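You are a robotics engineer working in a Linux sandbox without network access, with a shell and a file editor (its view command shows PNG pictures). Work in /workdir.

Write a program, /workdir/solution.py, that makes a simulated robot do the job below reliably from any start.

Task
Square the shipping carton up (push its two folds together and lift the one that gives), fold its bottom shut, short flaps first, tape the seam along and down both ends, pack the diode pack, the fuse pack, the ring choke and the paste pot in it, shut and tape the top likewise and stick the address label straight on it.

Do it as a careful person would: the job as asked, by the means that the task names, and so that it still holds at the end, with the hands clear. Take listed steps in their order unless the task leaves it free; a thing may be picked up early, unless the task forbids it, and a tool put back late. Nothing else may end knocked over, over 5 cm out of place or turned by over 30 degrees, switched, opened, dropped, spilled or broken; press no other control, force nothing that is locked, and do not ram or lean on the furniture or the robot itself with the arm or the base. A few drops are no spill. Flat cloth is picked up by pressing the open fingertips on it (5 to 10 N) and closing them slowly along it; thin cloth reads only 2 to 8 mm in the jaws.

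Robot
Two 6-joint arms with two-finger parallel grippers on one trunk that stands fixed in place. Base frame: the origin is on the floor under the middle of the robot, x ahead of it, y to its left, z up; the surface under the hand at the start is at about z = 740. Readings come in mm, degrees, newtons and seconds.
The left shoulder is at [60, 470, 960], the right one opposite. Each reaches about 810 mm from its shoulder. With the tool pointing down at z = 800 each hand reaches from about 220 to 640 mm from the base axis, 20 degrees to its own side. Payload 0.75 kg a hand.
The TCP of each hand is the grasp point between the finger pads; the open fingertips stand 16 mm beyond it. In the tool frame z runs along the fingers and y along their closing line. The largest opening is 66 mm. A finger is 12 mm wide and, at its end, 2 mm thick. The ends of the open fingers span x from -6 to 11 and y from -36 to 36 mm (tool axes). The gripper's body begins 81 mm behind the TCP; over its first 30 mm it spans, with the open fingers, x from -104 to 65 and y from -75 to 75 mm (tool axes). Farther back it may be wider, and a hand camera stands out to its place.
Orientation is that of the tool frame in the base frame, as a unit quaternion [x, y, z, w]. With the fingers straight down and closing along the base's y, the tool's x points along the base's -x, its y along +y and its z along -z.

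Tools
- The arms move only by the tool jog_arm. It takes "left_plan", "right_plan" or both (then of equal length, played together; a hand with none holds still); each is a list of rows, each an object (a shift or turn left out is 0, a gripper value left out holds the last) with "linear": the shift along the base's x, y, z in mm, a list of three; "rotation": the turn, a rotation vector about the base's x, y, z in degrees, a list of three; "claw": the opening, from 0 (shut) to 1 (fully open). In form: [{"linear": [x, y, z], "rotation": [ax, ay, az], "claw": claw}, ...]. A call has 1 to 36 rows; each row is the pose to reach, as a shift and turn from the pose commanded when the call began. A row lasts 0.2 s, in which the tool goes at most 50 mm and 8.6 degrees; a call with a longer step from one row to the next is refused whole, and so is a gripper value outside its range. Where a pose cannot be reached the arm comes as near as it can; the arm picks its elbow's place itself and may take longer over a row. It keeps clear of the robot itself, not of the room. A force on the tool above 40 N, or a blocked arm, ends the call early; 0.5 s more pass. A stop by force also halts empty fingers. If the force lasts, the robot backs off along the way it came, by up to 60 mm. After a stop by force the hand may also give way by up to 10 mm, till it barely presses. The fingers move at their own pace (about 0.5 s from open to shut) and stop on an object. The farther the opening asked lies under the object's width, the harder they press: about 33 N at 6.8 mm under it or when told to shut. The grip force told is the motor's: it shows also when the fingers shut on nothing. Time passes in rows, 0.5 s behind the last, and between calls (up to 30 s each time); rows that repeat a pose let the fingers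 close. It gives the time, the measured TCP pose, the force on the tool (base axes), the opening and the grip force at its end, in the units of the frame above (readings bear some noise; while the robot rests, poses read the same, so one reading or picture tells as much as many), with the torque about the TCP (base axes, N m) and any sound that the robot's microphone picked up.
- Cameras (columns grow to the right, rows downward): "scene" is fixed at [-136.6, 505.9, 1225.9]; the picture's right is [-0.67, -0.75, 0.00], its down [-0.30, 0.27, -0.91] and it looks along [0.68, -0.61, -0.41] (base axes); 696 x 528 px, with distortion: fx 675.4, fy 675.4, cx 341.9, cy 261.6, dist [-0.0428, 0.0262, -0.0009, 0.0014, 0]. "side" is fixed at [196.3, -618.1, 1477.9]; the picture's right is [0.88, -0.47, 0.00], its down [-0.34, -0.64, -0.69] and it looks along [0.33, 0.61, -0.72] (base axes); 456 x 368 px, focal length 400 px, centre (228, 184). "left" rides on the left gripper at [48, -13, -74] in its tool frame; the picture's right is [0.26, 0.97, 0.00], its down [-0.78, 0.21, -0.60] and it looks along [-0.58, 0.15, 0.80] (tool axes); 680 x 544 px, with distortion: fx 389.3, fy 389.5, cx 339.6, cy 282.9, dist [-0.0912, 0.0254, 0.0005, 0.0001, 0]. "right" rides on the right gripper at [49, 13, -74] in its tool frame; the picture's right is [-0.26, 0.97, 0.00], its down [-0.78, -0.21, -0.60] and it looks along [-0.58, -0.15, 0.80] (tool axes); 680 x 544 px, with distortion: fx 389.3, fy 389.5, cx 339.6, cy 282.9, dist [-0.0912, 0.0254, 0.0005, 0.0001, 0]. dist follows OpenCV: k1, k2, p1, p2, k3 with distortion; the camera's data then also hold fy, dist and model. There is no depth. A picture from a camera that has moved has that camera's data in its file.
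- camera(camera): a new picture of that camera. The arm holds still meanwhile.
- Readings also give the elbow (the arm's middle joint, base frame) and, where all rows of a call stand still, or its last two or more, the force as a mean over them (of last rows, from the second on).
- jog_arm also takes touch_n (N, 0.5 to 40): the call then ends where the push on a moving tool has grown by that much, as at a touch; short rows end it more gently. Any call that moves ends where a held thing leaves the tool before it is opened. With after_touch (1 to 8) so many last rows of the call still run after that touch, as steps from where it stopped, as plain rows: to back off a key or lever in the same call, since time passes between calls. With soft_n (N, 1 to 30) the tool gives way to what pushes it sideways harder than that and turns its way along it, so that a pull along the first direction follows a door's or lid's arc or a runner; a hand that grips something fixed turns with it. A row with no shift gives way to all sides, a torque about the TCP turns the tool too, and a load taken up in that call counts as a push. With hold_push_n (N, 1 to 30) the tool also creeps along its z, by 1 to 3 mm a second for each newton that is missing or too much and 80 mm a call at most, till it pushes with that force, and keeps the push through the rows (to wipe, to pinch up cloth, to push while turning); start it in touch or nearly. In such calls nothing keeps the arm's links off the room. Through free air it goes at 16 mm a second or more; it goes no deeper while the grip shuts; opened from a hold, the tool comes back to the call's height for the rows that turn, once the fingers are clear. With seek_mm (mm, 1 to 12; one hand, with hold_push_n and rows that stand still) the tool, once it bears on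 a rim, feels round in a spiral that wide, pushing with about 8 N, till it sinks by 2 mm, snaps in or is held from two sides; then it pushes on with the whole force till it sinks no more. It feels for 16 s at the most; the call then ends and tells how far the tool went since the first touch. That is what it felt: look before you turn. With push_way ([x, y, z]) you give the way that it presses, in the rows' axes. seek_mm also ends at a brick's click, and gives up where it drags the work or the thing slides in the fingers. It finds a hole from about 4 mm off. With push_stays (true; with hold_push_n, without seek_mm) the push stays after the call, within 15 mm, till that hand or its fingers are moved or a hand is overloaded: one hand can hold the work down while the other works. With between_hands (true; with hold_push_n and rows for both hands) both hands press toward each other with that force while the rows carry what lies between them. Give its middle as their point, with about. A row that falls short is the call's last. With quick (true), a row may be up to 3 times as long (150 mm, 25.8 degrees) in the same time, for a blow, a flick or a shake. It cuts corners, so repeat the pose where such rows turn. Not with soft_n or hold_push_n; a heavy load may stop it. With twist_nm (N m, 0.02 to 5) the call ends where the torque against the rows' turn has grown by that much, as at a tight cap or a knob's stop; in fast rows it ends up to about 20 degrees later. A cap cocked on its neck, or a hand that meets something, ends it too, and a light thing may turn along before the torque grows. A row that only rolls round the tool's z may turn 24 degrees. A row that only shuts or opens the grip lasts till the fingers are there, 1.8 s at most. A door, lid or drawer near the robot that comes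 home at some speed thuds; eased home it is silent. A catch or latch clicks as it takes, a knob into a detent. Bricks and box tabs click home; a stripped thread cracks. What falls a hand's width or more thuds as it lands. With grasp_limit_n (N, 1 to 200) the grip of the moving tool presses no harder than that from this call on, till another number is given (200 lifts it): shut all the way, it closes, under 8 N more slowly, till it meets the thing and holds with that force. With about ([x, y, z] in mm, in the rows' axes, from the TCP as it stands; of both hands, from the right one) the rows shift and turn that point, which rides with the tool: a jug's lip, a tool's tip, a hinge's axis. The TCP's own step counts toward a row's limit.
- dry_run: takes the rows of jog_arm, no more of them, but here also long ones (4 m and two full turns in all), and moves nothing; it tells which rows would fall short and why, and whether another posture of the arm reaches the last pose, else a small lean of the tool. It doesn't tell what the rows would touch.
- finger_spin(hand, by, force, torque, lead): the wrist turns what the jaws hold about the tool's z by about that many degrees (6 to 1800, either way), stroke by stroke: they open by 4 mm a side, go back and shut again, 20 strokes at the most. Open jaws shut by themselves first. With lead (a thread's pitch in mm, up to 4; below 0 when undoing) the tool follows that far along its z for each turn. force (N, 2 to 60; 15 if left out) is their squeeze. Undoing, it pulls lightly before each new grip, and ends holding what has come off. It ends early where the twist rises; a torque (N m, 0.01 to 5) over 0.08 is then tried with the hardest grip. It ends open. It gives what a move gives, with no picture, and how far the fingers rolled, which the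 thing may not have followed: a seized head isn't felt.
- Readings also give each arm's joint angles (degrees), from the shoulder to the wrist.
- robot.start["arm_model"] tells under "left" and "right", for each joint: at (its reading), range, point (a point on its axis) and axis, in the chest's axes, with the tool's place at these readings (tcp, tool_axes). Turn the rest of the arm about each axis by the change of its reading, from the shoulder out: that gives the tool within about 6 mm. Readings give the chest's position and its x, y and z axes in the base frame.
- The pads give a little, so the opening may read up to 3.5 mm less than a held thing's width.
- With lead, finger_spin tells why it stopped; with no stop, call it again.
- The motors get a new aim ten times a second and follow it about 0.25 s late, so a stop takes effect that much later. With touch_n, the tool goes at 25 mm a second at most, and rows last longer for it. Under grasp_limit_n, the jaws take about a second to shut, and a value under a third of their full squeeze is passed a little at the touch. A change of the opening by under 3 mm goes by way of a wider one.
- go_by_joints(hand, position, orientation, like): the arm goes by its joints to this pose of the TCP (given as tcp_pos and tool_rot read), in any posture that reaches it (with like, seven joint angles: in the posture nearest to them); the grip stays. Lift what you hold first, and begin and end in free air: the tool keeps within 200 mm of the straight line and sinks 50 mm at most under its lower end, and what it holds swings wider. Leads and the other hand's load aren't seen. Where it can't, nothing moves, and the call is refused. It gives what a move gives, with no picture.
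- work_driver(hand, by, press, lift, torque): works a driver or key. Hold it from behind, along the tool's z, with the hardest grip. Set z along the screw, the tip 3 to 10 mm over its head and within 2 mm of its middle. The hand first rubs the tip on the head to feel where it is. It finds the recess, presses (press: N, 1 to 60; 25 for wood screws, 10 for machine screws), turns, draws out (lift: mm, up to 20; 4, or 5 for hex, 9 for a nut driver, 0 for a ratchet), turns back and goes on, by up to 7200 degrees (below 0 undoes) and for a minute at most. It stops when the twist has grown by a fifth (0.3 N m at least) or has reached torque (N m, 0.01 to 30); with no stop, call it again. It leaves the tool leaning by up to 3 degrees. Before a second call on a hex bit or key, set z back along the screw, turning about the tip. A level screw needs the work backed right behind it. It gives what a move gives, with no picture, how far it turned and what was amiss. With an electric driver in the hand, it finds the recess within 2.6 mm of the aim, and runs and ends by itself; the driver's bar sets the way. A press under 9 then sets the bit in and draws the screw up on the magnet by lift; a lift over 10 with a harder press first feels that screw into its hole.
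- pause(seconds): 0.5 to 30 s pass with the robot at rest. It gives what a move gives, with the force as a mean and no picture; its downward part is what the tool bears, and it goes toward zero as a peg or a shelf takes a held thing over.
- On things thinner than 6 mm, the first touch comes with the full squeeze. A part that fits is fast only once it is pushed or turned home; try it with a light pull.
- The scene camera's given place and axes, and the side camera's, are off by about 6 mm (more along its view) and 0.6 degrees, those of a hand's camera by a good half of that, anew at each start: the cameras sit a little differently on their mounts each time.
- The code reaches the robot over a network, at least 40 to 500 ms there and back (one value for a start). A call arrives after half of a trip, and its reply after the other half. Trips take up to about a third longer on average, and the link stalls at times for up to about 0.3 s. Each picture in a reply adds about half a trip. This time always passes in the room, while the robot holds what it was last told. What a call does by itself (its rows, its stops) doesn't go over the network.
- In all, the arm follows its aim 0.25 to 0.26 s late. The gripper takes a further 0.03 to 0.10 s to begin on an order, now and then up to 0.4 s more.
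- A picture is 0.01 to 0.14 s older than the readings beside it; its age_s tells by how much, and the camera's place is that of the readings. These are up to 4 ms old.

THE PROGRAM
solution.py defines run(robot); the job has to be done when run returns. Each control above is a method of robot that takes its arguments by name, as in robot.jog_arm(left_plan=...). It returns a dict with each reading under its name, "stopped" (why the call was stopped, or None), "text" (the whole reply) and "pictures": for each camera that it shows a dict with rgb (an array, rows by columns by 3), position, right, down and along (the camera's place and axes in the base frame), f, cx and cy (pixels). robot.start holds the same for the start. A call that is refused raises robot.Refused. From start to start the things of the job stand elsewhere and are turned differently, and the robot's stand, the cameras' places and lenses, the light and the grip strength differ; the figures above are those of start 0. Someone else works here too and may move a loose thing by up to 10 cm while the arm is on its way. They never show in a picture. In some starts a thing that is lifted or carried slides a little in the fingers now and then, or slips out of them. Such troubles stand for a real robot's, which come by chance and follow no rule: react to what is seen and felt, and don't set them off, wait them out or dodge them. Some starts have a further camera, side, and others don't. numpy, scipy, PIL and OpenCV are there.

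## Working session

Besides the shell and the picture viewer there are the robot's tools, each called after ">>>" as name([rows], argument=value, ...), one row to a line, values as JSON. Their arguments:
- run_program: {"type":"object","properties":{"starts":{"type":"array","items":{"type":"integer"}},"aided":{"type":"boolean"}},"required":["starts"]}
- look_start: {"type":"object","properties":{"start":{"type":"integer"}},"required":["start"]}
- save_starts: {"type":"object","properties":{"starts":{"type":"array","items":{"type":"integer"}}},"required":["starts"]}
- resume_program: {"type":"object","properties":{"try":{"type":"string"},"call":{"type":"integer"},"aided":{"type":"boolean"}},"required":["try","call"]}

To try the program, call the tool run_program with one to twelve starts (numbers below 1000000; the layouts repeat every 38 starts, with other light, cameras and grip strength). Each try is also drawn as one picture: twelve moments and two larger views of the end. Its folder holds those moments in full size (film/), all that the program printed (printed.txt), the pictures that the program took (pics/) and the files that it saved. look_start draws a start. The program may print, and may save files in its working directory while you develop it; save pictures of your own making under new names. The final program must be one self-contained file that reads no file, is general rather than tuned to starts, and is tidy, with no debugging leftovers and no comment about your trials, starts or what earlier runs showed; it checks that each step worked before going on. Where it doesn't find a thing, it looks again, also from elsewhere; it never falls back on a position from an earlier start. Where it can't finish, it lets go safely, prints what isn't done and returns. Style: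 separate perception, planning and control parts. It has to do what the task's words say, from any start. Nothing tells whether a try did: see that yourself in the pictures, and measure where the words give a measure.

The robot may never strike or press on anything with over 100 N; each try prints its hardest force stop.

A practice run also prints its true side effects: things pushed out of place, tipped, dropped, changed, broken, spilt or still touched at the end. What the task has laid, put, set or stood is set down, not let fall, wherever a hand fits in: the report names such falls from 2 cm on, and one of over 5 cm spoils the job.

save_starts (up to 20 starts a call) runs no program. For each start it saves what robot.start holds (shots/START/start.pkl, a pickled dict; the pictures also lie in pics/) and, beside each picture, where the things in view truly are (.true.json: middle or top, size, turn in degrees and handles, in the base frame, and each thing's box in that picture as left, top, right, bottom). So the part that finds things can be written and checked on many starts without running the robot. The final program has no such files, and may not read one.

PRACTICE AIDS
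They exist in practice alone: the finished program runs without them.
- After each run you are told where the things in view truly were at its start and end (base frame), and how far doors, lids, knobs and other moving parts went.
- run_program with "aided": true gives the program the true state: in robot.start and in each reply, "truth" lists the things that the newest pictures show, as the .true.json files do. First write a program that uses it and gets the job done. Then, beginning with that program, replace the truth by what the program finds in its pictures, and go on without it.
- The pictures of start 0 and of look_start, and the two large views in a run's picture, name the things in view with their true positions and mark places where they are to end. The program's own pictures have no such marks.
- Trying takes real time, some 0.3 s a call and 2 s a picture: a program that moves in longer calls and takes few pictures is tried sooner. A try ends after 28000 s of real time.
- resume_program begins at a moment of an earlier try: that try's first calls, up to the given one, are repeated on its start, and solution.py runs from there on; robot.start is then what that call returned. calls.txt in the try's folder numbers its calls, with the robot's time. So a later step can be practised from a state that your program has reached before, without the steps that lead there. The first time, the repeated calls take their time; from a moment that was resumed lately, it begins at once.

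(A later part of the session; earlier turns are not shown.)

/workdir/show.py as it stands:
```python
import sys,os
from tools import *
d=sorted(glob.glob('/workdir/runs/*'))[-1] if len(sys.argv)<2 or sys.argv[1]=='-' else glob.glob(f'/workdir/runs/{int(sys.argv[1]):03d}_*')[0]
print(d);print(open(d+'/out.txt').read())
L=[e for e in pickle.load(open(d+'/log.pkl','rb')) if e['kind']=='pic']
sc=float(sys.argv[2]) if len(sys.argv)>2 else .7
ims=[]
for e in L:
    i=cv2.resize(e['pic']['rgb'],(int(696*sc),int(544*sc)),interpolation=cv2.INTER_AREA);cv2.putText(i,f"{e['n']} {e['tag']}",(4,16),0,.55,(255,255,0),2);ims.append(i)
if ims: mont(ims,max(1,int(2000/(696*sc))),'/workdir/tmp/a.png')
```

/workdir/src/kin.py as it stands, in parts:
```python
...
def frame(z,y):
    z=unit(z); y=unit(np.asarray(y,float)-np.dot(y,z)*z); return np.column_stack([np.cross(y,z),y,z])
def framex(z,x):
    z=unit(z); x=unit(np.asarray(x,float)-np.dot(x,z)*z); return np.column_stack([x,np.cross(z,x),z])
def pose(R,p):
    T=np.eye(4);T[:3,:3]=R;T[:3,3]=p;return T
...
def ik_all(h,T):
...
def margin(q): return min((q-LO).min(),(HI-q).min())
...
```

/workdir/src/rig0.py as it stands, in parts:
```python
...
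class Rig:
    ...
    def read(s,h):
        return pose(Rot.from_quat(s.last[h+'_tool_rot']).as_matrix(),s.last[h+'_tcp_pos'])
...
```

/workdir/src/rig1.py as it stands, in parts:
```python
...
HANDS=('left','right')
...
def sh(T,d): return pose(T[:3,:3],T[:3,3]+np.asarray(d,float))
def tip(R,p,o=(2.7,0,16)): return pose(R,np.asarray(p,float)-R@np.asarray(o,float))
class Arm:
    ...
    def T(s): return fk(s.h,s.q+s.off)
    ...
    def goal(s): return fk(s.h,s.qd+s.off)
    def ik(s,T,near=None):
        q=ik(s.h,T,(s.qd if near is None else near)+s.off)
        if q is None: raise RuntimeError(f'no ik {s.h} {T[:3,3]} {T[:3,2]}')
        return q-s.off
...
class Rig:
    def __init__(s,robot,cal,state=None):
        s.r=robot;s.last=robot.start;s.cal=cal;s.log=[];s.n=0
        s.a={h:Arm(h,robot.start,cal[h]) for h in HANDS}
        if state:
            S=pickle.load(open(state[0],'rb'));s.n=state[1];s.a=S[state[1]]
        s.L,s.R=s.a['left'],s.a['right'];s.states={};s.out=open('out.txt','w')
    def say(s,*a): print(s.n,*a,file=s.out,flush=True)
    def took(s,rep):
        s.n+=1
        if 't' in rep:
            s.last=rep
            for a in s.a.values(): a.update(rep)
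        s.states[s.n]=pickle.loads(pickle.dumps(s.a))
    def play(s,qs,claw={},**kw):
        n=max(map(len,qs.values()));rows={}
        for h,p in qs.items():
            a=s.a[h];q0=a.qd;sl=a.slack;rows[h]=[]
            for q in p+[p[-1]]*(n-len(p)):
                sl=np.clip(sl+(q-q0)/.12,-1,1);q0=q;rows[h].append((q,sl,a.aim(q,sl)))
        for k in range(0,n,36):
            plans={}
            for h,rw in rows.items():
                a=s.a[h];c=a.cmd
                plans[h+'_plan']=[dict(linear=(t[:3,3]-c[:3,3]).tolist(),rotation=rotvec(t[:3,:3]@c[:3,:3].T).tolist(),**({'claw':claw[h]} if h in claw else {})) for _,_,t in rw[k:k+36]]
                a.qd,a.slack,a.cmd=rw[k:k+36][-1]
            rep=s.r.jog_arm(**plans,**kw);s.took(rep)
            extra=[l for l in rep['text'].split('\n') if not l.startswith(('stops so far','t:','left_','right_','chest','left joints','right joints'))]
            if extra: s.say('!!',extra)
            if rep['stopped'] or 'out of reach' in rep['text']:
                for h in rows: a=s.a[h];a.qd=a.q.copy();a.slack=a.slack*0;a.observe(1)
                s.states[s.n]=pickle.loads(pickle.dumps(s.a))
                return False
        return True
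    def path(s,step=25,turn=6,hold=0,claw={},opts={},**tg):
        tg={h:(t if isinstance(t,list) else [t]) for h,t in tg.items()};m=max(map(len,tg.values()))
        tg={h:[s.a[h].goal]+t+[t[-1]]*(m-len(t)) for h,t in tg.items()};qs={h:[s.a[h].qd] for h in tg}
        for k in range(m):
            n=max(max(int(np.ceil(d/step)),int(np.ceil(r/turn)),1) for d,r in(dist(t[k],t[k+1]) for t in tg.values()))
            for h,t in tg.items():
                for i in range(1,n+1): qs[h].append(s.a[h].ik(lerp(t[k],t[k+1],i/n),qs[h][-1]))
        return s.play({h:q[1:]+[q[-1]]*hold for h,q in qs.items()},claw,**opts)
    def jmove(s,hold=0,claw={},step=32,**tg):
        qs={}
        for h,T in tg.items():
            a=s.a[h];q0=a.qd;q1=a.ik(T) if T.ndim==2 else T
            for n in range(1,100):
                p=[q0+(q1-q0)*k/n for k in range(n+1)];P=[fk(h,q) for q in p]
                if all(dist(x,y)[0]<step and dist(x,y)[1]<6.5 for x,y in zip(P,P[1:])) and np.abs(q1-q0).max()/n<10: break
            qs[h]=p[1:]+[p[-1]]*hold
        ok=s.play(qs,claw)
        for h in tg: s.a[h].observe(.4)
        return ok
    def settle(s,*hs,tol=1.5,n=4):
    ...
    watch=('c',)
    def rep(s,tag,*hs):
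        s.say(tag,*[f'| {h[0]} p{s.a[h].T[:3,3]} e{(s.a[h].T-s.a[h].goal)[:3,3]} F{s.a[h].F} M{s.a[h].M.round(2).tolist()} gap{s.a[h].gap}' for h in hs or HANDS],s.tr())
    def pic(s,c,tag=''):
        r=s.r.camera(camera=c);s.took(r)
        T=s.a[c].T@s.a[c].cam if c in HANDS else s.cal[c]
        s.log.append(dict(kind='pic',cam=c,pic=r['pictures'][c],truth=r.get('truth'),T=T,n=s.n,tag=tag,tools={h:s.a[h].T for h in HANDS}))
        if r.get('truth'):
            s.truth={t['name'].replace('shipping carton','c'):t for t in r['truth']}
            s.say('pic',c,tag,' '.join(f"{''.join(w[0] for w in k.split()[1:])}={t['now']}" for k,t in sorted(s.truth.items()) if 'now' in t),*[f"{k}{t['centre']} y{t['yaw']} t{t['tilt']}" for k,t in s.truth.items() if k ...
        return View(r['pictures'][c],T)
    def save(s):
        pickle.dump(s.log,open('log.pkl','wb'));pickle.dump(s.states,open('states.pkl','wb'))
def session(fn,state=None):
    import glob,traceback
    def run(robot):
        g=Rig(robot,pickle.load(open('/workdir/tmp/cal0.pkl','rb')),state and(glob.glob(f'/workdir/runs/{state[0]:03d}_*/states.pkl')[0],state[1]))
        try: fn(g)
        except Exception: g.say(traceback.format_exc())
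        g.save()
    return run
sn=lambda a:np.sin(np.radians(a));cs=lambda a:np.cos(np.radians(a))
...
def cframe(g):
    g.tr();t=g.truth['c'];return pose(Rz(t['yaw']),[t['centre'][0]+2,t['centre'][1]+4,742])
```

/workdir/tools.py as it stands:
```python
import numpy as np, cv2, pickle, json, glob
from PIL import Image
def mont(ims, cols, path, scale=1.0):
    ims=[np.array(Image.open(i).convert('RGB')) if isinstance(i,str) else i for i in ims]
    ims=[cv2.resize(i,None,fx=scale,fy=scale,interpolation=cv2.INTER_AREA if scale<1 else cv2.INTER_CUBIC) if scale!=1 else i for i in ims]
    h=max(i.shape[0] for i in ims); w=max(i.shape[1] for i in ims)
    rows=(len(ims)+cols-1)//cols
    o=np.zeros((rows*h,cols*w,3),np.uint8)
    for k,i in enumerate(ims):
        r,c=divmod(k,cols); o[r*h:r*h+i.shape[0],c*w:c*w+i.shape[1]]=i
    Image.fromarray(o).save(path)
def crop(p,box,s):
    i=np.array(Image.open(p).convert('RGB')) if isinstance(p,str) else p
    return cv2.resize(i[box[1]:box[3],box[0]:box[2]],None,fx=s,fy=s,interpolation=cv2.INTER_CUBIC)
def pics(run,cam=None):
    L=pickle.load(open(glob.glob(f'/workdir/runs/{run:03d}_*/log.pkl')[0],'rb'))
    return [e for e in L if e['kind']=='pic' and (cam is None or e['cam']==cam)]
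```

>>> resume_program(try="017_start0", call=44, aided=true)

```text
start 0: the program ran to its end; ended at 72 s after 8 calls; force stops 0; side effects: parcel left is still touched; parcel gun is still touched; picture: runs/018_start0/film.png
truly, at the start (base frame, mm): shipping carton middle [476.0, -103.0, 742.0], turned -80.0 degrees; diode pack middle [593.0, 246.0, 759.0], turned -83.0 degrees; shipping carton inside top [437.0, -110.0, 813.0], turned -80.0 degrees; fuse pack middle [604.0, 150.0, 760.0], turned -83.0 degrees; ring choke middle [517.0, 240.0, 756.0], turned -83.0 degrees; paste pot middle [528.0, 146.0, 760.0], turned -83.0 degrees; address label middle [344.0, 214.0, 815.0], turned -93.0 degrees; label feeder middle [370.0, 213.0, 777.0], turned -93.0 degrees; shipping carton left bottom flap middle [395.0, -87.0, 748.0], turned to 0.0 degrees (shut 90.0, open 0.0); shipping carton front bottom flap middle [396.0, -117.0, 742.0], turned to 0.0 degrees (shut 90.0, open 0.0); shipping carton left wall middle [471.0, -74.0, 748.0], turned to 2.0 degrees (shut 90.0, open 0.0); shipping carton back bottom flap middle [419.0, -255.0, 751.0], turned to 0.0 degrees (shut 90.0, open 0.0); goods tray middle [560.0, 200.0, 746.0], turned -83.0 degrees; shipping carton left top flap middle [548.0, -61.0, 748.0], turned to 0.0 degrees (shut 90.0, open 0.0); shipping carton right bottom flap middle [428.0, -284.0, 744.0], turned to -0.0 degrees (shut 90.0, open 0.0); shipping carton back wall middle [499.0, -241.0, 751.0], turned to 178.0 degrees (shut 90.0, open 0.0)
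truly, at the end (base frame, mm): shipping carton middle [481.0, -110.0, 742.0], turned -81.0 degrees; diode pack middle [593.0, 246.0, 759.0], turned -83.0 degrees; shipping carton inside top [442.0, -116.0, 813.0], turned -81.0 degrees; fuse pack middle [604.0, 150.0, 760.0], turned -83.0 degrees; ring choke middle [517.0, 240.0, 756.0], turned -83.0 degrees; paste pot middle [528.0, 146.0, 760.0], turned -83.0 degrees; address label middle [344.0, 214.0, 815.0], turned -93.0 degrees; shipping carton left wall middle [476.0, -80.0, 748.0], turned to 2.0 degrees (shut 90.0, open 0.0); red tape gun middle [403.0, -213.0, 936.0], turned 2.0 degrees; shipping carton left top flap middle [553.0, -68.0, 748.0], turned to 0.0 degrees (shut 90.0, open 0.0); shipping carton left bottom flap middle [400.0, -93.0, 748.0], turned to 0.0 degrees (shut 90.0, open 0.0); shipping carton front top flap middle [561.0, -97.0, 742.0], turned to 0.1 degrees (shut 90.0, open 0.0); shipping carton front bottom flap middle [401.0, -123.0, 742.0], turned to 0.1 degrees (shut 90.0, open 0.0); shipping carton back wall middle [504.0, -248.0, 751.0], turned to 178.0 degrees (shut 90.0, open 0.0); shipping carton back top flap middle [584.0, -235.0, 751.0], turned to 0.0 degrees (shut 90.0, open 0.0); shipping carton back bottom flap middle [423.0, -261.0, 751.0], turned to 0.0 degrees (shut 90.0, open 0.0)
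truly, parts that move: shipping carton left bottom flap turns from 90 (shut) to 0 (open) degrees: 0 at the start, 0 to 0 on the way, 0 at the end; shipping carton front bottom flap turns from 90 (shut) to 0 (open) degrees: 0 at the start, 0 to 0.1 on the way, 0.1 at the end; shipping carton left wall turns from 90 (shut) to 0 (open) degrees: 2 at the start, 2 to 2 on the way, 2 at the end; shipping carton back bottom flap turns from 90 (shut) to 0 (open) degrees: 0 at the start, 0 to 0 on the way, 0 at the end; shipping carton left top flap turns from 90 (shut) to 0 (open) degrees: 0 at the start, 0 to 0 on the way, 0 at the end; shipping carton right bottom flap turns from 90 (shut) to 0 (open) degrees: -0 at the start, -0 to -0 on the way, -0 at the end; shipping carton back wall turns from 90 (shut) to 0 (open) degrees: 178 at the start, 178 to 178 on the way, 178 at the end; shipping carton front top flap turns from 90 (shut) to 0 (open) degrees: 0 at the start, 0 to 0.1 on the way, 0.1 at the end
```

```bash
cd /workdir; python3 show.py - .8 | grep -v ' pic '
```

```text
/workdir/runs/018_start0
45 t0 | r p[ 552.4 -215.2  961.8] e[ 0.4  1.8 24.4] F[-1.3 -0.5 10.9] M[-0.09, 0.6, 0.18] gap21.7 lw=2.0 c[481.0, -110.0, 742.0]y-81.0t0 red tape gun[565.0, -226.0, 904.0]y-166.0t90
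46 end | r p[ 504.9 -213.9  961.7] e[ 2.9  3.  24.3] F[11.   1.6  6.2] M[0.14, 0.42, 0.22] gap21.7 lw=2.0 c[481.0, -110.0, 742.0]y-81.0t0 red tape gun[518.0, -224.0, 905.0]y-135.0t89
49 !! ['right hand out of reach, approached as far as the arm can: row 8 (row 8: joint 6 at its end (1 is at the shoulder); short by 9.0 mm and 3.0 degrees)']
49 t50 | r p[ 372.2 -214.5  962.5] e[0. 0. 0.] F[ 9.2  4.1 -7.6] M[0.05, 0.29, 0.15] gap21.7 lw=2.0 c[481.0, -110.0, 742.0]y-81.0t0 red tape gun[418.0, -224.0, 930.0]y-4.0t88
50 !! ['right hand out of reach, approached as far as the arm can: row 1 (row 1: joint 6 at its end (1 is at the shoulder); short by 10.0 mm and 2.0 degrees)']
50 end | r p[ 366.5 -212.   962.4] e[0. 0. 0.] F[ 6.6  2.6 -8. ] M[-0.02, 0.23, -0.06] gap21.7 lw=2.0 c[481.0, -110.0, 742.0]y-81.0t0 red tape gun[412.0, -220.0, 930.0]y-2.0t89
51 !! ['right hand out of reach, approached as far as the arm can: row 1 (row 1: joint 6 at its end (1 is at the shoulder); short by 10.0 mm and 2.0 degrees)']
52 Traceback (most recent call last):
  File "/workdir/src/rig1.py", line 116, in run
    try: fn(g)
         ~~^^^
  File "solution.py", line 9, in job
    g.path(right=[gun(480,800,t),gun(520,780,t),gun(520,z,t)],step=15,hold=1);g.rep(f't{t}','right')
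    ~~~~~~^^^^^^^^^^^^^^^^^^^^^^^^^^^^^^^^^^^^^^^^^^^^^^^^^^^^^^^^^^^^^^^^^^^
  File "/workdir/src/rig1.py", line 74, in path
    for i in range(1,n+1): qs[h].append(s.a[h].ik(lerp(t[k],t[k+1],i/n),qs[h][-1]))
                                        ~~~~~~~~~^^^^^^^^^^^^^^^^^^^^^^^^^^^^^^^^^
  File "/workdir/src/rig1.py", line 30, in ik
    if q is None: raise RuntimeError(f'no ik {s.h} {T[:3,3]} {T[:3,2]}')
                  ^^^^^^^^^^^^^^^^^^^^^^^^^^^^^^^^^^^^^^^^^^^^^^^^^^^^^^
RuntimeError: no ik right [ 603.9 -217.   950.6] [-0.3  0.8 -0.6]
```

View /workdir/tmp/a.png

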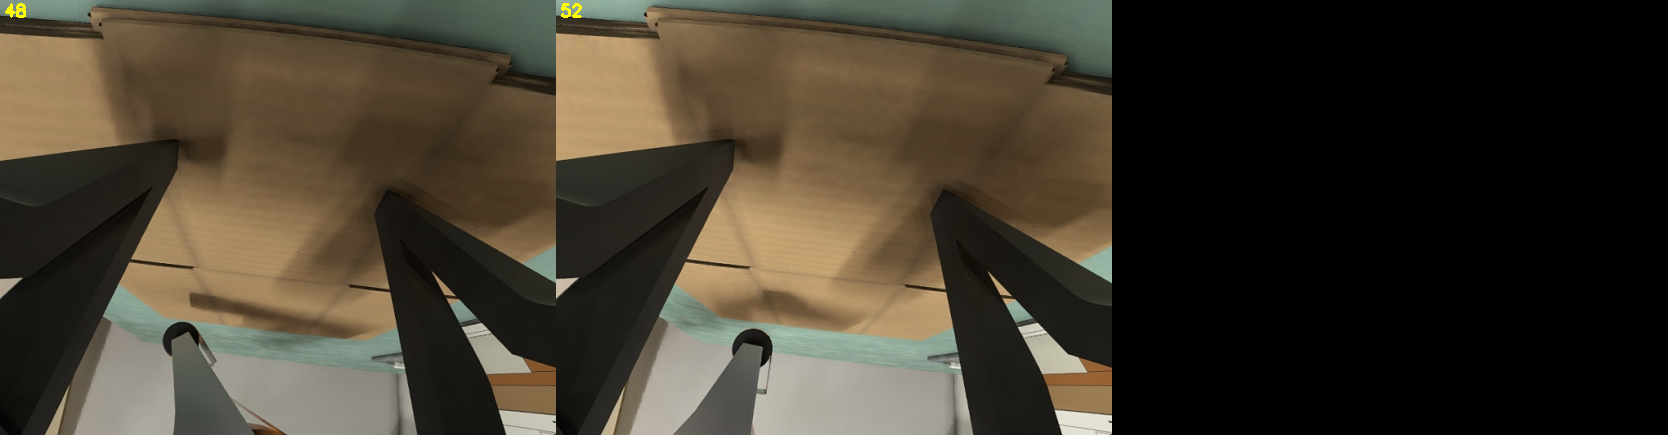

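```bash
cd /workdir; cat > solution.py <<'E'
import sys; sys.path.insert(0,'/workdir/src')
from rig1 import *
def job(g):
    g.watch=('red tape gun','c')
    b=41;H=pose(frame([sn(b),0,-cs(b)],[0,1,0]),[-195,32,0])@pose(np.eye(3),[0,0,4])
    R0=np.column_stack([[0,0,-1],[1,0,0],[0,-1,0]])
    def gun(x,z,t=0,y=-220,yaw=0): return pose(Rz(yaw)@Ry(-t)@R0,[x,y,z])@H
    g.say(g.R.q)
    g.path(left=[sh(g.L.goal,[0,0,50]),sh(g.L.goal,[-30,130,30])])
    g.path(right=[gun(480,800),gun(490,780,10,-73,9),gun(490,748,10,-73,9)],step=15,hold=1);g.rep('lane','right');g.say(g.R.q)
    g.path(right=gun(440,748,10,-82,9),step=6);g.rep('end','right');g.pic('left')
    g.path(right=gun(420,790,10,-85,9),step=8);g.pic('left');g.pic('scene');g.pic('side')
run=session(job,(17,44))
E
```

```text
(no output)
```

>>> resume_program(try="017_start0", call=44, aided=true)

```text
start 0: the program ran to its end; ended at 72 s after 8 calls; force stops 0; side effects: parcel gun is still touched; picture: runs/019_start0/film.png
truly, at the start (base frame, mm): shipping carton middle [476.0, -103.0, 742.0], turned -80.0 degrees; diode pack middle [593.0, 246.0, 759.0], turned -83.0 degrees; shipping carton inside top [437.0, -110.0, 813.0], turned -80.0 degrees; fuse pack middle [604.0, 150.0, 760.0], turned -83.0 degrees; ring choke middle [517.0, 240.0, 756.0], turned -83.0 degrees; paste pot middle [528.0, 146.0, 760.0], turned -83.0 degrees; address label middle [344.0, 214.0, 815.0], turned -93.0 degrees; label feeder middle [370.0, 213.0, 777.0], turned -93.0 degrees; shipping carton left bottom flap middle [395.0, -87.0, 748.0], turned to 0.0 degrees (shut 90.0, open 0.0); shipping carton front bottom flap middle [396.0, -117.0, 742.0], turned to 0.0 degrees (shut 90.0,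 open 0.0); shipping carton left wall middle [471.0, -74.0, 748.0], turned to 2.0 degrees (shut 90.0, open 0.0); shipping carton back bottom flap middle [419.0, -255.0, 751.0], turned to 0.0 degrees (shut 90.0, open 0.0); goods tray middle [560.0, 200.0, 746.0], turned -83.0 degrees; shipping carton left top flap middle [548.0, -61.0, 748.0], turned to 0.0 degrees (shut 90.0, open 0.0); shipping carton right bottom flap middle [428.0, -284.0, 744.0], turned to -0.0 degrees (shut 90.0, open 0.0); shipping carton back wall middle [499.0, -241.0, 751.0], turned to 178.0 degrees (shut 90.0, open 0.0)
truly, at the end (base frame, mm): shipping carton middle [479.0, -107.0, 742.0], turned -80.0 degrees; diode pack middle [593.0, 246.0, 759.0], turned -83.0 degrees; shipping carton inside top [440.0, -114.0, 813.0], turned -80.0 degrees; fuse pack middle [604.0, 150.0, 760.0], turned -83.0 degrees; ring choke middle [517.0, 240.0, 756.0], turned -83.0 degrees; paste pot middle [528.0, 146.0, 760.0], turned -83.0 degrees; address label middle [344.0, 214.0, 815.0], turned -93.0 degrees; red tape gun middle [441.0, -86.0, 933.0], turned -2.0 degrees; label feeder middle [370.0, 213.0, 777.0], turned -93.0 degrees; goods tray middle [560.0, 200.0, 746.0], turned -83.0 degrees; shipping carton left wall middle [474.0, -78.0, 748.0], turned to 2.0 degrees (shut 90.0, open 0.0); shipping carton left bottom flap middle [398.0, -91.0, 748.0], turned to 0.0 degrees (shut 90.0, open 0.0); shipping carton left top flap middle [551.0, -65.0, 748.0], turned to 0.0 degrees (shut 90.0, open 0.0); shipping carton front bottom flap middle [399.0, -121.0, 742.0], turned to 0.1 degrees (shut 90.0, open 0.0); shipping carton front top flap middle [559.0, -94.0, 742.0], turned to 0.1 degrees (shut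 90.0, open 0.0); shipping carton back bottom flap middle [422.0, -259.0, 751.0], turned to 0.0 degrees (shut 90.0, open 0.0)
truly, parts that move: shipping carton left bottom flap turns from 90 (shut) to 0 (open) degrees: 0 at the start, 0 to 0 on the way, 0 at the end; shipping carton front bottom flap turns from 90 (shut) to 0 (open) degrees: 0 at the start, 0 to 0.1 on the way, 0.1 at the end; shipping carton left wall turns from 90 (shut) to 0 (open) degrees: 2 at the start, 2 to 2 on the way, 2 at the end; shipping carton back bottom flap turns from 90 (shut) to 0 (open) degrees: 0 at the start, 0 to 0 on the way, 0 at the end; shipping carton left top flap turns from 90 (shut) to 0 (open) degrees: 0 at the start, 0 to 0 on the way, 0 at the end; shipping carton right bottom flap turns from 90 (shut) to 0 (open) degrees: -0 at the start, -0 to -0 on the way, -0 at the end; shipping carton back wall turns from 90 (shut) to 0 (open) degrees: 178 at the start, 178 to 178 on the way, 178 at the end; shipping carton front top flap turns from 90 (shut) to 0 (open) degrees: 0.1 at the start, 0.1 to 0.1 on the way, 0.1 at the end
```

```bash
cd /workdir; python3 show.py - .7 | grep -v ' pic '
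```

```text
/workdir/runs/019_start0
44 [  14.2   14.9   90.3 -131.4  -67.5  -93.7]
46 lane | r p[486.5 -66.2 963.3] e[-1.1  4.1 20.3] F[2.8 1.  7. ] M[-0.3, 0.34, 0.21] gap21.3 lw=2.0 c[479.0, -107.0, 742.0]y-80.0t0 red tape gun[512.0, -71.0, 910.0]y8.0t90
46 [  30.4   31.6   77.4 -127.3  -52.3 -101.4]
47 end | r p[439.3 -75.5 962.9] e[ 1.6  3.8 19.9] F[9.8 6.2 2.4] M[-0.08, 0.08, 0.28] gap21.2 lw=2.0 c[479.0, -107.0, 742.0]y-80.0t0 red tape gun[466.0, -80.0, 911.0]y7.0t90
```

View /workdir/tmp/a.png

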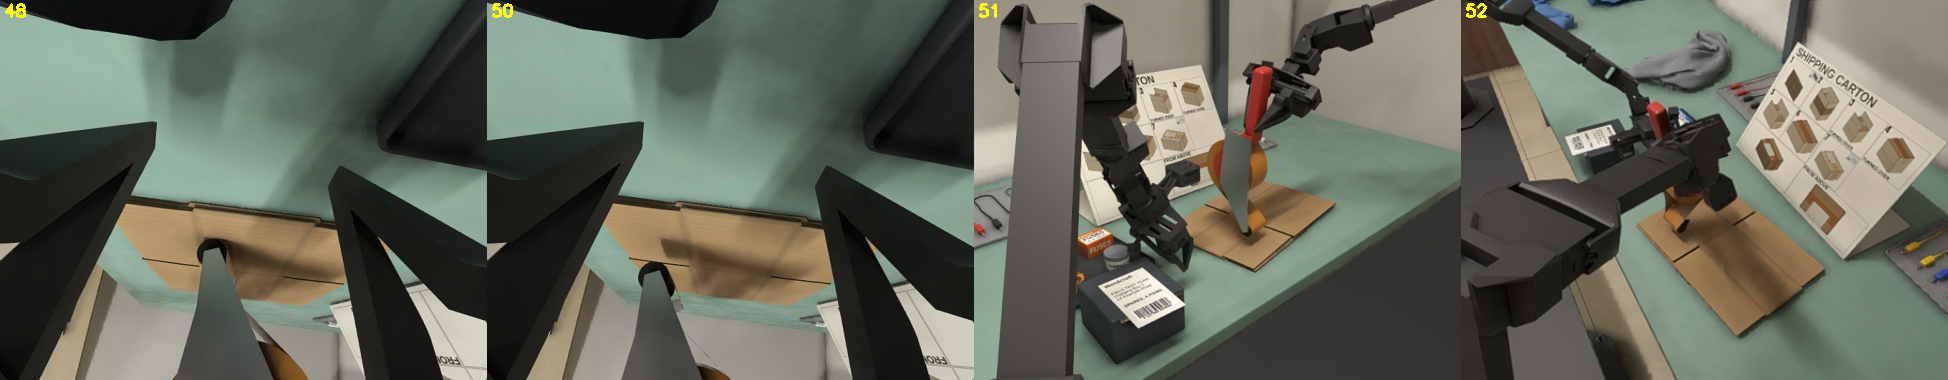

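```bash
cd /workdir; cat > solution.py <<'E'
import sys; sys.path.insert(0,'/workdir/src')
from rig1 import *
def job(g):
    C=cframe(g);u,w,z=C[:3,:3].T
    P=lambda a,b,c:app(C,[a,b,c])
    RL=framex(w*sn(52)-z*cs(52),-z);RR=g.R.goal[:3,:3]
    oL=(8,0,16);oR=(8,0,16)
    def arc(th,r=135,o=3.5): return tip(RR,P(100+r*cs(th)+o*sn(th),-15,3.5+r*sn(th)-o*cs(th)),oR)
    g.jmove(left=tip(RL,P(30,-160,120),oL),right=sh(arc(21,165),[0,0,60]))
    g.path(left=[tip(RL,P(30,-135,18),oL),tip(RL,P(30,-100,14),oL)],right=[arc(21,165),arc(21,150)]);g.settle('left');g.rep('in')
    g.path(left=tip(RL,P(30,-105,-6),oL),step=6);g.rep('pin')
    g.path(right=[arc(a) for a in range(25,91,5)],step=12);g.rep('90','right')
    for top in(100,112,122,130):
        g.path(right=[arc(a) for a in np.linspace(90,top,6)],step=10,hold=1);g.rep(f'top{top}','right')
        if top==130: g.pic('scene')
        g.path(right=[arc(a,135,3.5) for a in np.linspace(top,top-45,6)],step=12,hold=1);g.rep('free','right')
    g.pic('scene');g.pic('left')
run=session(job,(14,58))
E
```

```text
(no output)
```

>>> resume_program(try="014_start0", call=58, aided=true)

```text
start 0: the program ran to its end; ended at 91 s after 1 calls; force stops 0; side effects: none; picture: runs/020_start0/film.png
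truly, at the start (base frame, mm): shipping carton middle [476.0, -103.0, 742.0], turned -80.0 degrees; diode pack middle [593.0, 246.0, 759.0], turned -83.0 degrees; shipping carton inside top [437.0, -110.0, 813.0], turned -80.0 degrees; fuse pack middle [604.0, 150.0, 760.0], turned -83.0 degrees; ring choke middle [517.0, 240.0, 756.0], turned -83.0 degrees; paste pot middle [528.0, 146.0, 760.0], turned -83.0 degrees; address label middle [344.0, 214.0, 815.0], turned -93.0 degrees; label feeder middle [370.0, 213.0, 777.0], turned -93.0 degrees; shipping carton left bottom flap middle [395.0, -87.0, 748.0], turned to 0.0 degrees (shut 90.0, open 0.0); shipping carton front bottom flap middle [396.0, -117.0, 742.0], turned to 0.0 degrees (shut 90.0, open 0.0); shipping carton left wall middle [471.0, -74.0, 748.0], turned to 2.0 degrees (shut 90.0, open 0.0); shipping carton back bottom flap middle [419.0, -255.0, 751.0], turned to 0.0 degrees (shut 90.0, open 0.0); goods tray middle [560.0, 200.0, 746.0], turned -83.0 degrees; shipping carton left top flap middle [548.0, -61.0, 748.0], turned to 0.0 degrees (shut 90.0, open 0.0); shipping carton right bottom flap middle [428.0, -284.0, 744.0], turned to -0.0 degrees (shut 90.0, open 0.0); shipping carton back wall middle [499.0, -241.0, 751.0], turned to 178.0 degrees (shut 90.0, open 0.0)
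truly, at the end (base frame, mm): shipping carton middle [472.0, -62.0, 742.0], turned -84.0 degrees; diode pack middle [593.0, 246.0, 759.0], turned -83.0 degrees; shipping carton inside top [433.0, -66.0, 813.0], turned -84.0 degrees; fuse pack middle [604.0, 150.0, 760.0], turned -83.0 degrees; ring choke middle [517.0, 240.0, 756.0], turned -83.0 degrees; paste pot middle [528.0, 146.0, 760.0], turned -83.0 degrees; address label middle [344.0, 214.0, 815.0], turned -93.0 degrees; shipping carton right wall middle [491.0, -227.0, 767.0], turned to 20.7 degrees (shut 90.0, open 0.0); shipping carton back bottom flap middle [406.0, -201.0, 795.0], turned to 0.0 degrees (shut 90.0, open 0.0); shipping carton left bottom flap middle [391.0, -35.0, 770.0], turned to 0.0 degrees (shut 90.0, open 0.0); shipping carton right bottom flap middle [414.0, -235.0, 767.0], turned to 0.1 degrees (shut 90.0, open 0.0); red tape gun middle [466.0, -466.0, 769.0], turned 15.0 degrees; shipping carton back wall middle [487.0, -192.0, 795.0], turned to 159.3 degrees (shut 90.0, open 0.0); shipping carton front bottom flap middle [391.0, -71.0, 742.0], turned to 0.6 degrees (shut 90.0, open 0.0); shipping carton right top flap middle [568.0, -218.0, 767.0], turned to -0.0 degrees (shut 90.0, open 0.0); shipping carton back top flap middle [568.0, -183.0, 795.0], turned to 0.0 degrees (shut 90.0, open 0.0)
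truly, parts that move: shipping carton left bottom flap turns from 90 (shut) to 0 (open) degrees: 0 at the start, 0 to 0 on the way, 0 at the end; shipping carton front bottom flap turns from 90 (shut) to 0 (open) degrees: 0 at the start, 0 to 0.6 on the way, 0.6 at the end; shipping carton left wall turns from 90 (shut) to 0 (open) degrees: 2 at the start, 2 to 63 on the way, 20.7 at the end; shipping carton back bottom flap turns from 90 (shut) to 0 (open) degrees: 0 at the start, 0 to 0 on the way, 0 at the end; shipping carton left top flap turns from 90 (shut) to 0 (open) degrees: 0 at the start, 0 to 0 on the way, 0 at the end; shipping carton right bottom flap turns from 90 (shut) to 0 (open) degrees: -0 at the start, -0 to 0.1 on the way, 0.1 at the end; shipping carton back wall turns from 90 (shut) to 0 (open) degrees: 178 at the start, 117 to 178 on the way, 159.3 at the end; shipping carton front top flap turns from 90 (shut) to 0 (open) degrees: 0 at the start, 0 to 0.3 on the way, 0.3 at the end
```

```bash
cd /workdir; python3 show.py - .8 | grep -v ' pic '
```

```text
/workdir/runs/020_start0
59 Traceback (most recent call last):
  File "/workdir/src/rig1.py", line 116, in run
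    try: fn(g)
         ~~^^^
  File "solution.py", line 10, in job
    g.path(left=[tip(RL,P(30,-135,18),oL),tip(RL,P(30,-100,14),oL)],right=[arc(21,165),arc(21,150)]);g.settle('left');g.rep('in')
    ~~~~~~^^^^^^^^^^^^^^^^^^^^^^^^^^^^^^^^^^^^^^^^^^^^^^^^^^^^^^^^^^^^^^^^^^^^^^^^^^^^^^^^^^^^^^^^^^
  File "/workdir/src/rig1.py", line 74, in path
    for i in range(1,n+1): qs[h].append(s.a[h].ik(lerp(t[k],t[k+1],i/n),qs[h][-1]))
                                        ~~~~~~~~~^^^^^^^^^^^^^^^^^^^^^^^^^^^^^^^^^
  File "/workdir/src/rig1.py", line 30, in ik
    if q is None: raise RuntimeError(f'no ik {s.h} {T[:3,3]} {T[:3,2]}')
                  ^^^^^^^^^^^^^^^^^^^^^^^^^^^^^^^^^^^^^^^^^^^^^^^^^^^^^^
RuntimeError: no ik left [ 320.3 -104.3  837.4] [ 0.8  0.1 -0.6]
```

View /workdir/tmp/a.png

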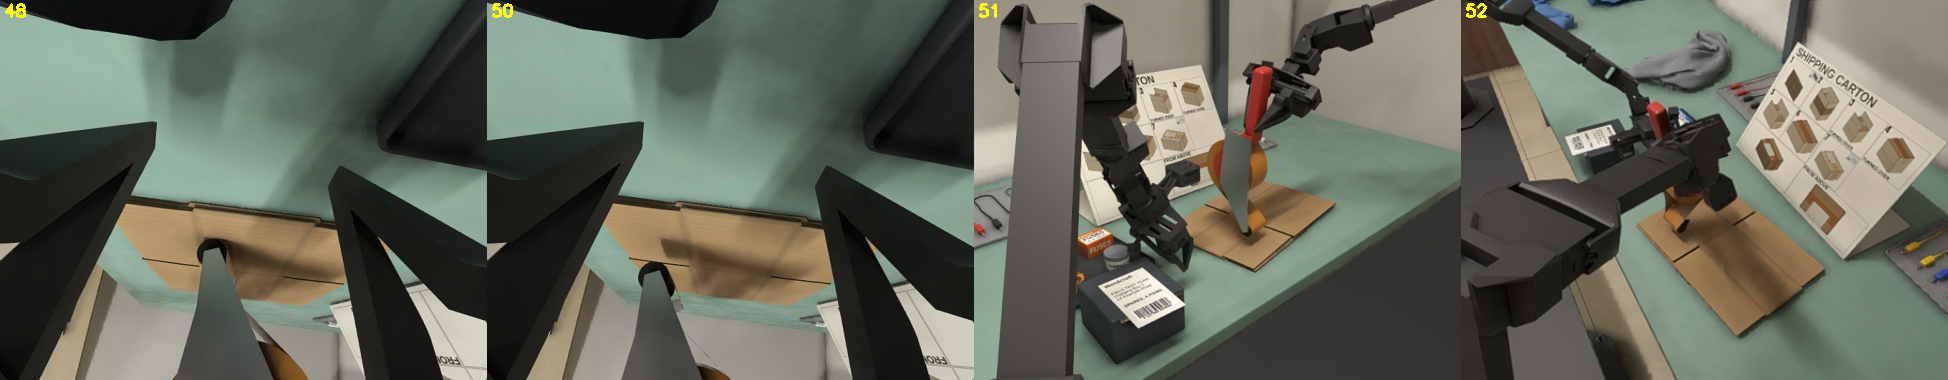

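```bash
cd /workdir; python3 - <<'E'
s=open('src/rig1.py').read()
s=s.replace("""        for k in range(0,n,36):
            plans={}""","""        for h,p in qs.items():
            m=min(margin(q) for q in p);s5=min(abs(q[4]) for q in p);j=np.abs(np.diff([s.a[h].qd]+p,axis=0)).max()
            if m<8 or s5<8 or j>25: s.say('WARN',h,'margin',round(m),'q5',round(s5),'jump',round(j),p[0].round(),p[-1].round())
        if s.r is None:
            for h,p in qs.items(): s.a[h].q=s.a[h].qd=p[-1]
            return True
        for k in range(0,n,36):
            plans={}""")
s=s.replace("s.r=robot;s.last=robot.start;s.cal=cal;s.log=[];s.n=0\n        s.a={h:Arm(h,robot.start,cal[h]) for h in HANDS}",
"s.r=robot;s.last=robot.start if robot else pickle.load(open('/workdir/shots/0/start.pkl','rb'));s.cal=cal;s.log=[];s.n=0\n        s.a={h:Arm(h,s.last,cal[h]) for h in HANDS}")
s=s.replace("s.a=S[state[1]]\n","s.a=S[state[1]];T=s.a.pop('truth',None)\n            if not robot: s.last=dict(truth=T or [dict(name='shipping carton',centre=[472,-61,742],yaw=-83,tilt=0)])\n")
s=s.replace("s.out=open('out.txt','w')","s.out=open('out.txt','w') if robot else sys.stdout")
s=s.replace("        s.states[s.n]=pickle.loads(pickle.dumps(s.a))\n    def play","        if rep.get('truth'): s.last['truth']=rep['truth']\n        s.keep()\n    def keep(s): s.states[s.n]=dict(pickle.loads(pickle.dumps(s.a)),truth=s.last.get('truth'))\n    def play")
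s=s.replace("                s.states[s.n]=pickle.loads(pickle.dumps(s.a))\n","                s.keep()\n")
s=s.replace("    def pic(s,c,tag=''):\n","    def pic(s,c,tag=''):\n        if s.r is None: return\n")
s=s.replace("    def rep(s,tag,*hs):\n","    def rep(s,tag,*hs):\n        if s.r is None: return s.say(tag,*[s.a[h].q.round() for h in hs or HANDS])\n")
s=s.replace("        g.save()\n","        if robot: g.save()\n")
s=s.replace("        if r.get('truth'):\n            s.truth={t['name'].replace('shipping carton','c'):t for t in r['truth']}\n            s.say('pic'","        if 0:\n            s.say('pic'")
s=s.replace("f'| {h[0]} p{s.a[h].T[:3,3]} e{(s.a[h].T-s.a[h].goal)[:3,3]} F{s.a[h].F} M{s.a[h].M.round(2).tolist()} gap{s.a[h].gap}'","f'| {h[0]} e{(s.a[h].T-s.a[h].goal)[:3,3].round().astype(int)} F{s.a[h].F.round().astype(int)} gap{s.a[h].gap:.0f}'")
open('src/rig1.py','w').write(s)
E
cat > dry.py <<'E'
import solution; solution.run(None)
E
sed -i 's/RL=framex(w\*sn(52)-z\*cs(52),-z)/RL=framex((w*cs(25)+u*sn(25))*sn(55)-z*cs(55),-z*1.2+u*.0)/' solution.py
python3 - <<'E'
s=open('/workdir/solution.py').read()
s=s.replace("RL=framex((w*cs(25)+u*sn(25))*sn(55)-z*cs(55),-z*1.2+u*.0)","RL=Rz(-25)@framex(w*sn(54)-z*cs(54),-z)").replace("P(30,-160,120)","P(15,-150,100)").replace("P(30,-135,18)","P(15,-135,18)").replace("P(30,-100,14)","P(25,-100,14)").replace("P(30,-105,-6)","P(25,-103,-6)")
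open('/workdir/solution.py','w').write(s)
E
python3 dry.py
```

```text
58 WARN left margin 24 q5 0 jump 5 [ 41.  33.  77.  25.  48. -52.] [ 79.  46.  73. 114. -52. -77.]
58 settle 0 [array([0., 0.])]
58 in [ 74.  60.  65. 109. -47. -73.] [12. 33. 95. 21. 55. 79.]
58 WARN left margin 8 q5 46 jump 1 [ 74.  60.  65. 108. -46. -72.] [ 74.  62.  64. 107. -46. -71.]
58 pin [ 74.  62.  64. 107. -46. -71.] [12. 33. 95. 21. 55. 79.]
58 90 [ 29.  30.  81.  17.  65. 102.]
58 top100 [ 31.  32.  78.  17.  66. 105.]
58 free [20. 28. 90. 19. 62. 90.]
58 top112 [ 34.  35.  75.  16.  65. 108.]
58 free [23. 28. 87. 18. 64. 94.]
58 top122 [ 36.  38.  72.  16.  65. 110.]
58 free [25. 29. 85. 18. 65. 98.]
58 top130 [ 38.  40.  70.  16.  64. 111.]
58 free [ 27.  29.  82.  17.  65. 100.]
```

```bash
cd /workdir; python3 - <<'E'
s=open('src/rig1.py').read()
s=s.replace("def jmove(s,hold=0,claw={},step=32,**tg):","def jmove(s,hold=0,claw={},step=32,br={},**tg):")
s=s.replace("q1=a.ik(T) if T.ndim==2 else T\n","q1=T if T.ndim<2 else ([q-a.off for q in ik_all(h,T) if margin(q)>0 and q[4]*br.get(h,q0[4])>0] or [a.ik(T)])[0]\n")
open('src/rig1.py','w').write(s)
E
python3 dry.py | head -4
```

```text
58 settle 0 [array([0., 0.])]
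58 in [ 74.  60.  65. -71.  42. 107.] [12. 33. 95. 21. 55. 79.]
58 WARN left margin 8 q5 42 jump 1 [ 74.  60.  65. -72.  42. 108.] [ 74.  62.  64. -73.  42. 109.]
58 pin [ 74.  62.  64. -73.  42. 109.] [12. 33. 95. 21. 55. 79.]Traceback (most recent call last):
  File "/workdir/src/rig1.py", line 126, in run
    try: fn(g)
         ~~^^^
  File "/workdir/solution.py", line 12, in job
    g.path(right=[arc(a) for a in range(25,91,5)],step=12);g.rep('90','right')
                                                           ~~~~~^^^^^^^^^^^^^^
  File "/workdir/src/rig1.py", line 110, in rep
    if s.r is None: return s.say(tag,*[s.a[h].q.round() for h in hs or HANDS])
                           ~~~~~^^^^^^^^^^^^^^^^^^^^^^^^^^^^^^^^^^^^^^^^^^^^^^
  File "/workdir/src/rig1.py", line 42, in say
    def say(s,*a): print(s.n,*a,file=s.out,flush=True)
                   ~~~~~^^^^^^^^^^^^^^^^^^^^^^^^^^^^^^
BrokenPipeError: [Errno 32] Broken pipe

During handling of the above exception, another exception occurred:

Traceback (most recent call last):
  File "/workdir/dry.py", line 1, in <module>
    import solution; solution.run(None)
                     ~~~~~~~~~~~~^^^^^^
  File "/workdir/src/rig1.py", line 127, in run
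    except Exception: g.say(traceback.format_exc())
                      ~~~~~^^^^^^^^^^^^^^^^^^^^^^^^
  File "/workdir/src/rig1.py", line 42, in say
    def say(s,*a): print(s.n,*a,file=s.out,flush=True)
                   ~~~~~^^^^^^^^^^^^^^^^^^^^^^^^^^^^^^
BrokenPipeError: [Errno 32] Broken pipe
Exception ignored on flushing sys.stdout:
BrokenPipeError: [Errno 32] Broken pipe
```

>>> resume_program(try="014_start0", call=58, aided=true)

```text
start 0: the program ran to its end; ended at 125 s after 16 calls; force stops 0; side effects: parcel front bottom is still touched; picture: runs/021_start0/film.png
truly, at the start (base frame, mm): shipping carton middle [476.0, -103.0, 742.0], turned -80.0 degrees; diode pack middle [593.0, 246.0, 759.0], turned -83.0 degrees; shipping carton inside top [437.0, -110.0, 813.0], turned -80.0 degrees; fuse pack middle [604.0, 150.0, 760.0], turned -83.0 degrees; ring choke middle [517.0, 240.0, 756.0], turned -83.0 degrees; paste pot middle [528.0, 146.0, 760.0], turned -83.0 degrees; address label middle [344.0, 214.0, 815.0], turned -93.0 degrees; label feeder middle [370.0, 213.0, 777.0], turned -93.0 degrees; shipping carton left bottom flap middle [395.0, -87.0, 748.0], turned to 0.0 degrees (shut 90.0, open 0.0); shipping carton front bottom flap middle [396.0, -117.0, 742.0], turned to 0.0 degrees (shut 90.0, open 0.0); shipping carton left wall middle [471.0, -74.0, 748.0], turned to 2.0 degrees (shut 90.0, open 0.0); shipping carton back bottom flap middle [419.0, -255.0, 751.0], turned to 0.0 degrees (shut 90.0, open 0.0); goods tray middle [560.0, 200.0, 746.0], turned -83.0 degrees; shipping carton left top flap middle [548.0, -61.0, 748.0], turned to 0.0 degrees (shut 90.0, open 0.0); shipping carton right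 bottom flap middle [428.0, -284.0, 744.0], turned to -0.0 degrees (shut 90.0, open 0.0); shipping carton back wall middle [499.0, -241.0, 751.0], turned to 178.0 degrees (shut 90.0, open 0.0)
truly, at the end (base frame, mm): shipping carton middle [493.0, -66.0, 742.0], turned -87.0 degrees; diode pack middle [593.0, 246.0, 759.0], turned -83.0 degrees; shipping carton inside top [453.0, -68.0, 813.0], turned -87.0 degrees; fuse pack middle [604.0, 150.0, 760.0], turned -83.0 degrees; ring choke middle [517.0, 240.0, 756.0], turned -83.0 degrees; paste pot middle [528.0, 146.0, 760.0], turned -83.0 degrees; address label middle [344.0, 214.0, 815.0], turned -93.0 degrees; shipping carton front bottom flap middle [411.0, -71.0, 742.0], turned to -0.0 degrees (shut 90.0, open 0.0); shipping carton left bottom flap middle [413.0, -36.0, 770.0], turned to 0.1 degrees (shut 90.0, open 0.0); shipping carton back wall middle [500.0, -197.0, 795.0], turned to 159.5 degrees (shut 90.0, open 0.0); shipping carton back bottom flap middle [419.0, -202.0, 795.0], turned to 0.0 degrees (shut 90.0, open 0.0); shipping carton right wall middle [502.0, -232.0, 766.0], turned to 20.5 degrees (shut 90.0, open 0.0); shipping carton right bottom flap middle [425.0, -237.0, 766.0], turned to 0.1 degrees (shut 90.0, open 0.0); shipping carton left wall middle [491.0, -31.0, 770.0], turned to 20.5 degrees (shut 90.0, open 0.0); shipping carton back top flap middle [581.0, -192.0, 795.0], turned to 0.0 degrees (shut 90.0, open 0.0); shipping carton right top flap middle [580.0, -228.0, 766.0], turned to -0.0 degrees (shut 90.0, open 0.0)
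truly, parts that move: shipping carton left bottom flap turns from 90 (shut) to 0 (open) degrees: 0 at the start, 0 to 0.1 on the way, 0.1 at the end; shipping carton front bottom flap turns from 90 (shut) to 0 (open) degrees: 0 at the start, -0.1 to 0.6 on the way, -0 at the end; shipping carton left wall turns from 90 (shut) to 0 (open) degrees: 2 at the start, 2 to 20.7 on the way, 20.5 at the end; shipping carton back bottom flap turns from 90 (shut) to 0 (open) degrees: 0 at the start, 0 to 0 on the way, 0 at the end; shipping carton left top flap turns from 90 (shut) to 0 (open) degrees: 0 at the start, 0 to 0 on the way, 0 at the end; shipping carton right bottom flap turns from 90 (shut) to 0 (open) degrees: -0 at the start, -0 to 0.1 on the way, 0.1 at the end; shipping carton back wall turns from 90 (shut) to 0 (open) degrees: 178 at the start, 159.3 to 178 on the way, 159.5 at the end; shipping carton right wall turns from 90 (shut) to 0 (open) degrees: 20.7 at the start, 20.5 to 20.7 on the way, 20.5 at the end
```

```bash
cd /workdir; python3 show.py - .8
```

```text
/workdir/runs/021_start0
61 settle 1 [array([1.3, 0.2])]
61 in | l e[-1 -1  0] F[-2 11  5] gap38 | r e[3 0 1] F[-6 -2  2] gap40 fbf=0.6 lw=20.5 c[493.0, -66.0, 742.0]y-87.0t0
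62 pin | l e[ 2 -5 10] F[-2  8 10] gap38 | r e[3 0 1] F[-6 -2  3] gap40 lw=20.5 c[493.0, -66.0, 742.0]y-87.0t0
63 90 | r e[ 3 -1  0] F[-10  -5   0] gap40 lw=20.5 c[493.0, -66.0, 742.0]y-87.0t0
64 top100 | r e[ 3 -2  1] F[-6 -5  0] gap40 lw=20.5 c[493.0, -66.0, 742.0]y-87.0t0
65 free | r e[2 0 1] F[-1 -2  1] gap40 lw=20.5 c[493.0, -66.0, 742.0]y-87.0t0
66 top112 | r e[3 0 2] F[-9 -6  1] gap40 lw=20.5 c[493.0, -66.0, 742.0]y-87.0t0
67 free | r e[ 1  0 -1] F[12  5 -2] gap40 lw=20.5 c[493.0, -66.0, 742.0]y-87.0t0
68 top122 | r e[ 3 -1  1] F[-9 -7  1] gap40 lw=20.5 c[493.0, -66.0, 742.0]y-87.0t0
69 free | r e[ 2  0 -2] F[12  6 -3] gap40 lw=20.5 c[493.0, -66.0, 742.0]y-87.0t0
70 top130 | r e[3 0 2] F[-9 -8  2] gap40 lw=20.5 c[493.0, -66.0, 742.0]y-87.0t0
72 free | r e[ 2  1 -1] F[12  6 -2] gap40 lw=20.5 c[493.0, -66.0, 742.0]y-87.0t0
```

```bash
cd /workdir; python3 - <<'E'
s=open('/workdir/solution.py').read()
s=s.replace("P(15,-150,100)","P(25,-150,100)").replace("P(15,-135,18)","P(25,-135,12)").replace("P(25,-100,14)","P(40,-106,9)").replace("P(25,-103,-6)","P(38,-108,-6)")
s=s.replace("right=[arc(21,165),arc(21,150)]","right=[arc(10,165),arc(10,150)]").replace("[arc(a) for a in range(25,91,5)]","[arc(a,133,max(3.5,20-(a-20)/3)) for a in range(25,91,5)]")
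open('/workdir/solution.py','w').write(s)
E
python3 dry.py | grep -i -E 'warn|error'
```

```text
58 WARN left margin 7 q5 44 jump 4 [ 79.  51.  70. -66.  47. 103.] [ 75.  63.  59. -68.  44. 104.]
58 WARN left margin 5 q5 43 jump 1 [ 75.  64.  59. -69.  43. 104.] [ 75.  65.  59. -70.  43. 106.]
```

>>> resume_program(try="014_start0", call=58, aided=true)

```text
start 0: the program ran to its end; ended at 126 s after 15 calls; force stops 0; side effects: parcel right is still touched; parcel front bottom is still touched; picture: runs/022_start0/film.png
truly, at the start (base frame, mm): shipping carton middle [476.0, -103.0, 742.0], turned -80.0 degrees; diode pack middle [593.0, 246.0, 759.0], turned -83.0 degrees; shipping carton inside top [437.0, -110.0, 813.0], turned -80.0 degrees; fuse pack middle [604.0, 150.0, 760.0], turned -83.0 degrees; ring choke middle [517.0, 240.0, 756.0], turned -83.0 degrees; paste pot middle [528.0, 146.0, 760.0], turned -83.0 degrees; address label middle [344.0, 214.0, 815.0], turned -93.0 degrees; label feeder middle [370.0, 213.0, 777.0], turned -93.0 degrees; shipping carton left bottom flap middle [395.0, -87.0, 748.0], turned to 0.0 degrees (shut 90.0, open 0.0); shipping carton front bottom flap middle [396.0, -117.0, 742.0], turned to 0.0 degrees (shut 90.0, open 0.0); shipping carton left wall middle [471.0, -74.0, 748.0], turned to 2.0 degrees (shut 90.0, open 0.0); shipping carton back bottom flap middle [419.0, -255.0, 751.0], turned to 0.0 degrees (shut 90.0, open 0.0); goods tray middle [560.0, 200.0, 746.0], turned -83.0 degrees; shipping carton left top flap middle [548.0, -61.0, 748.0], turned to 0.0 degrees (shut 90.0, open 0.0); shipping carton right bottom flap middle [428.0, -284.0, 744.0], turned to -0.0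 degrees (shut 90.0, open 0.0); shipping carton back wall middle [499.0, -241.0, 751.0], turned to 178.0 degrees (shut 90.0, open 0.0)
truly, at the end (base frame, mm): shipping carton middle [483.0, -63.0, 742.0], turned -85.0 degrees; diode pack middle [593.0, 246.0, 759.0], turned -83.0 degrees; shipping carton inside top [444.0, -66.0, 813.0], turned -85.0 degrees; fuse pack middle [604.0, 150.0, 760.0], turned -83.0 degrees; ring choke middle [517.0, 240.0, 756.0], turned -83.0 degrees; paste pot middle [528.0, 146.0, 760.0], turned -83.0 degrees; address label middle [344.0, 214.0, 815.0], turned -93.0 degrees; shipping carton front bottom flap middle [402.0, -70.0, 742.0], turned to -0.0 degrees (shut 90.0, open 0.0); shipping carton right wall middle [493.0, -171.0, 813.0], turned to 83.9 degrees (shut 90.0, open 0.0); shipping carton right bottom flap middle [416.0, -178.0, 813.0], turned to 0.1 degrees (shut 90.0, open 0.0); shipping carton back wall middle [485.0, -77.0, 885.0], turned to 96.1 degrees (shut 90.0, open 0.0); shipping carton right top flap middle [570.0, -164.0, 813.0], turned to -0.0 degrees (shut 90.0, open 0.0); shipping carton back bottom flap middle [404.0, -85.0, 885.0], turned to 0.0 degrees (shut 90.0, open 0.0); shipping carton left bottom flap middle [398.0, 24.0, 813.0], turned to 0.0 degrees (shut 90.0, open 0.0); shipping carton back top flap middle [566.0, -70.0, 885.0], turned to 0.0 degrees (shut 90.0, open 0.0); shipping carton left wall middle [475.0, 31.0, 814.0], turned to 83.9 degrees (shut 90.0, open 0.0)
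truly, parts that move: shipping carton left bottom flap turns from 90 (shut) to 0 (open) degrees: 0 at the start, 0 to 0 on the way, 0 at the end; shipping carton front bottom flap turns from 90 (shut) to 0 (open) degrees: 0 at the start, -0.1 to 0.6 on the way, -0 at the end; shipping carton left wall turns from 90 (shut) to 0 (open) degrees: 2 at the start, 2 to 127.4 on the way, 83.9 at the end; shipping carton back bottom flap turns from 90 (shut) to 0 (open) degrees: 0 at the start, 0 to 0 on the way, 0 at the end; shipping carton left top flap turns from 90 (shut) to 0 (open) degrees: 0 at the start, 0 to 0 on the way, 0 at the end; shipping carton right bottom flap turns from 90 (shut) to 0 (open) degrees: -0 at the start, -0 to 0.1 on the way, 0.1 at the end; shipping carton back wall turns from 90 (shut) to 0 (open) degrees: 178 at the start, 52.6 to 178 on the way, 96.1 at the end; shipping carton right wall turns from 90 (shut) to 0 (open) degrees: 20.7 at the start, 20.6 to 127.4 on the way, 83.9 at the end
```

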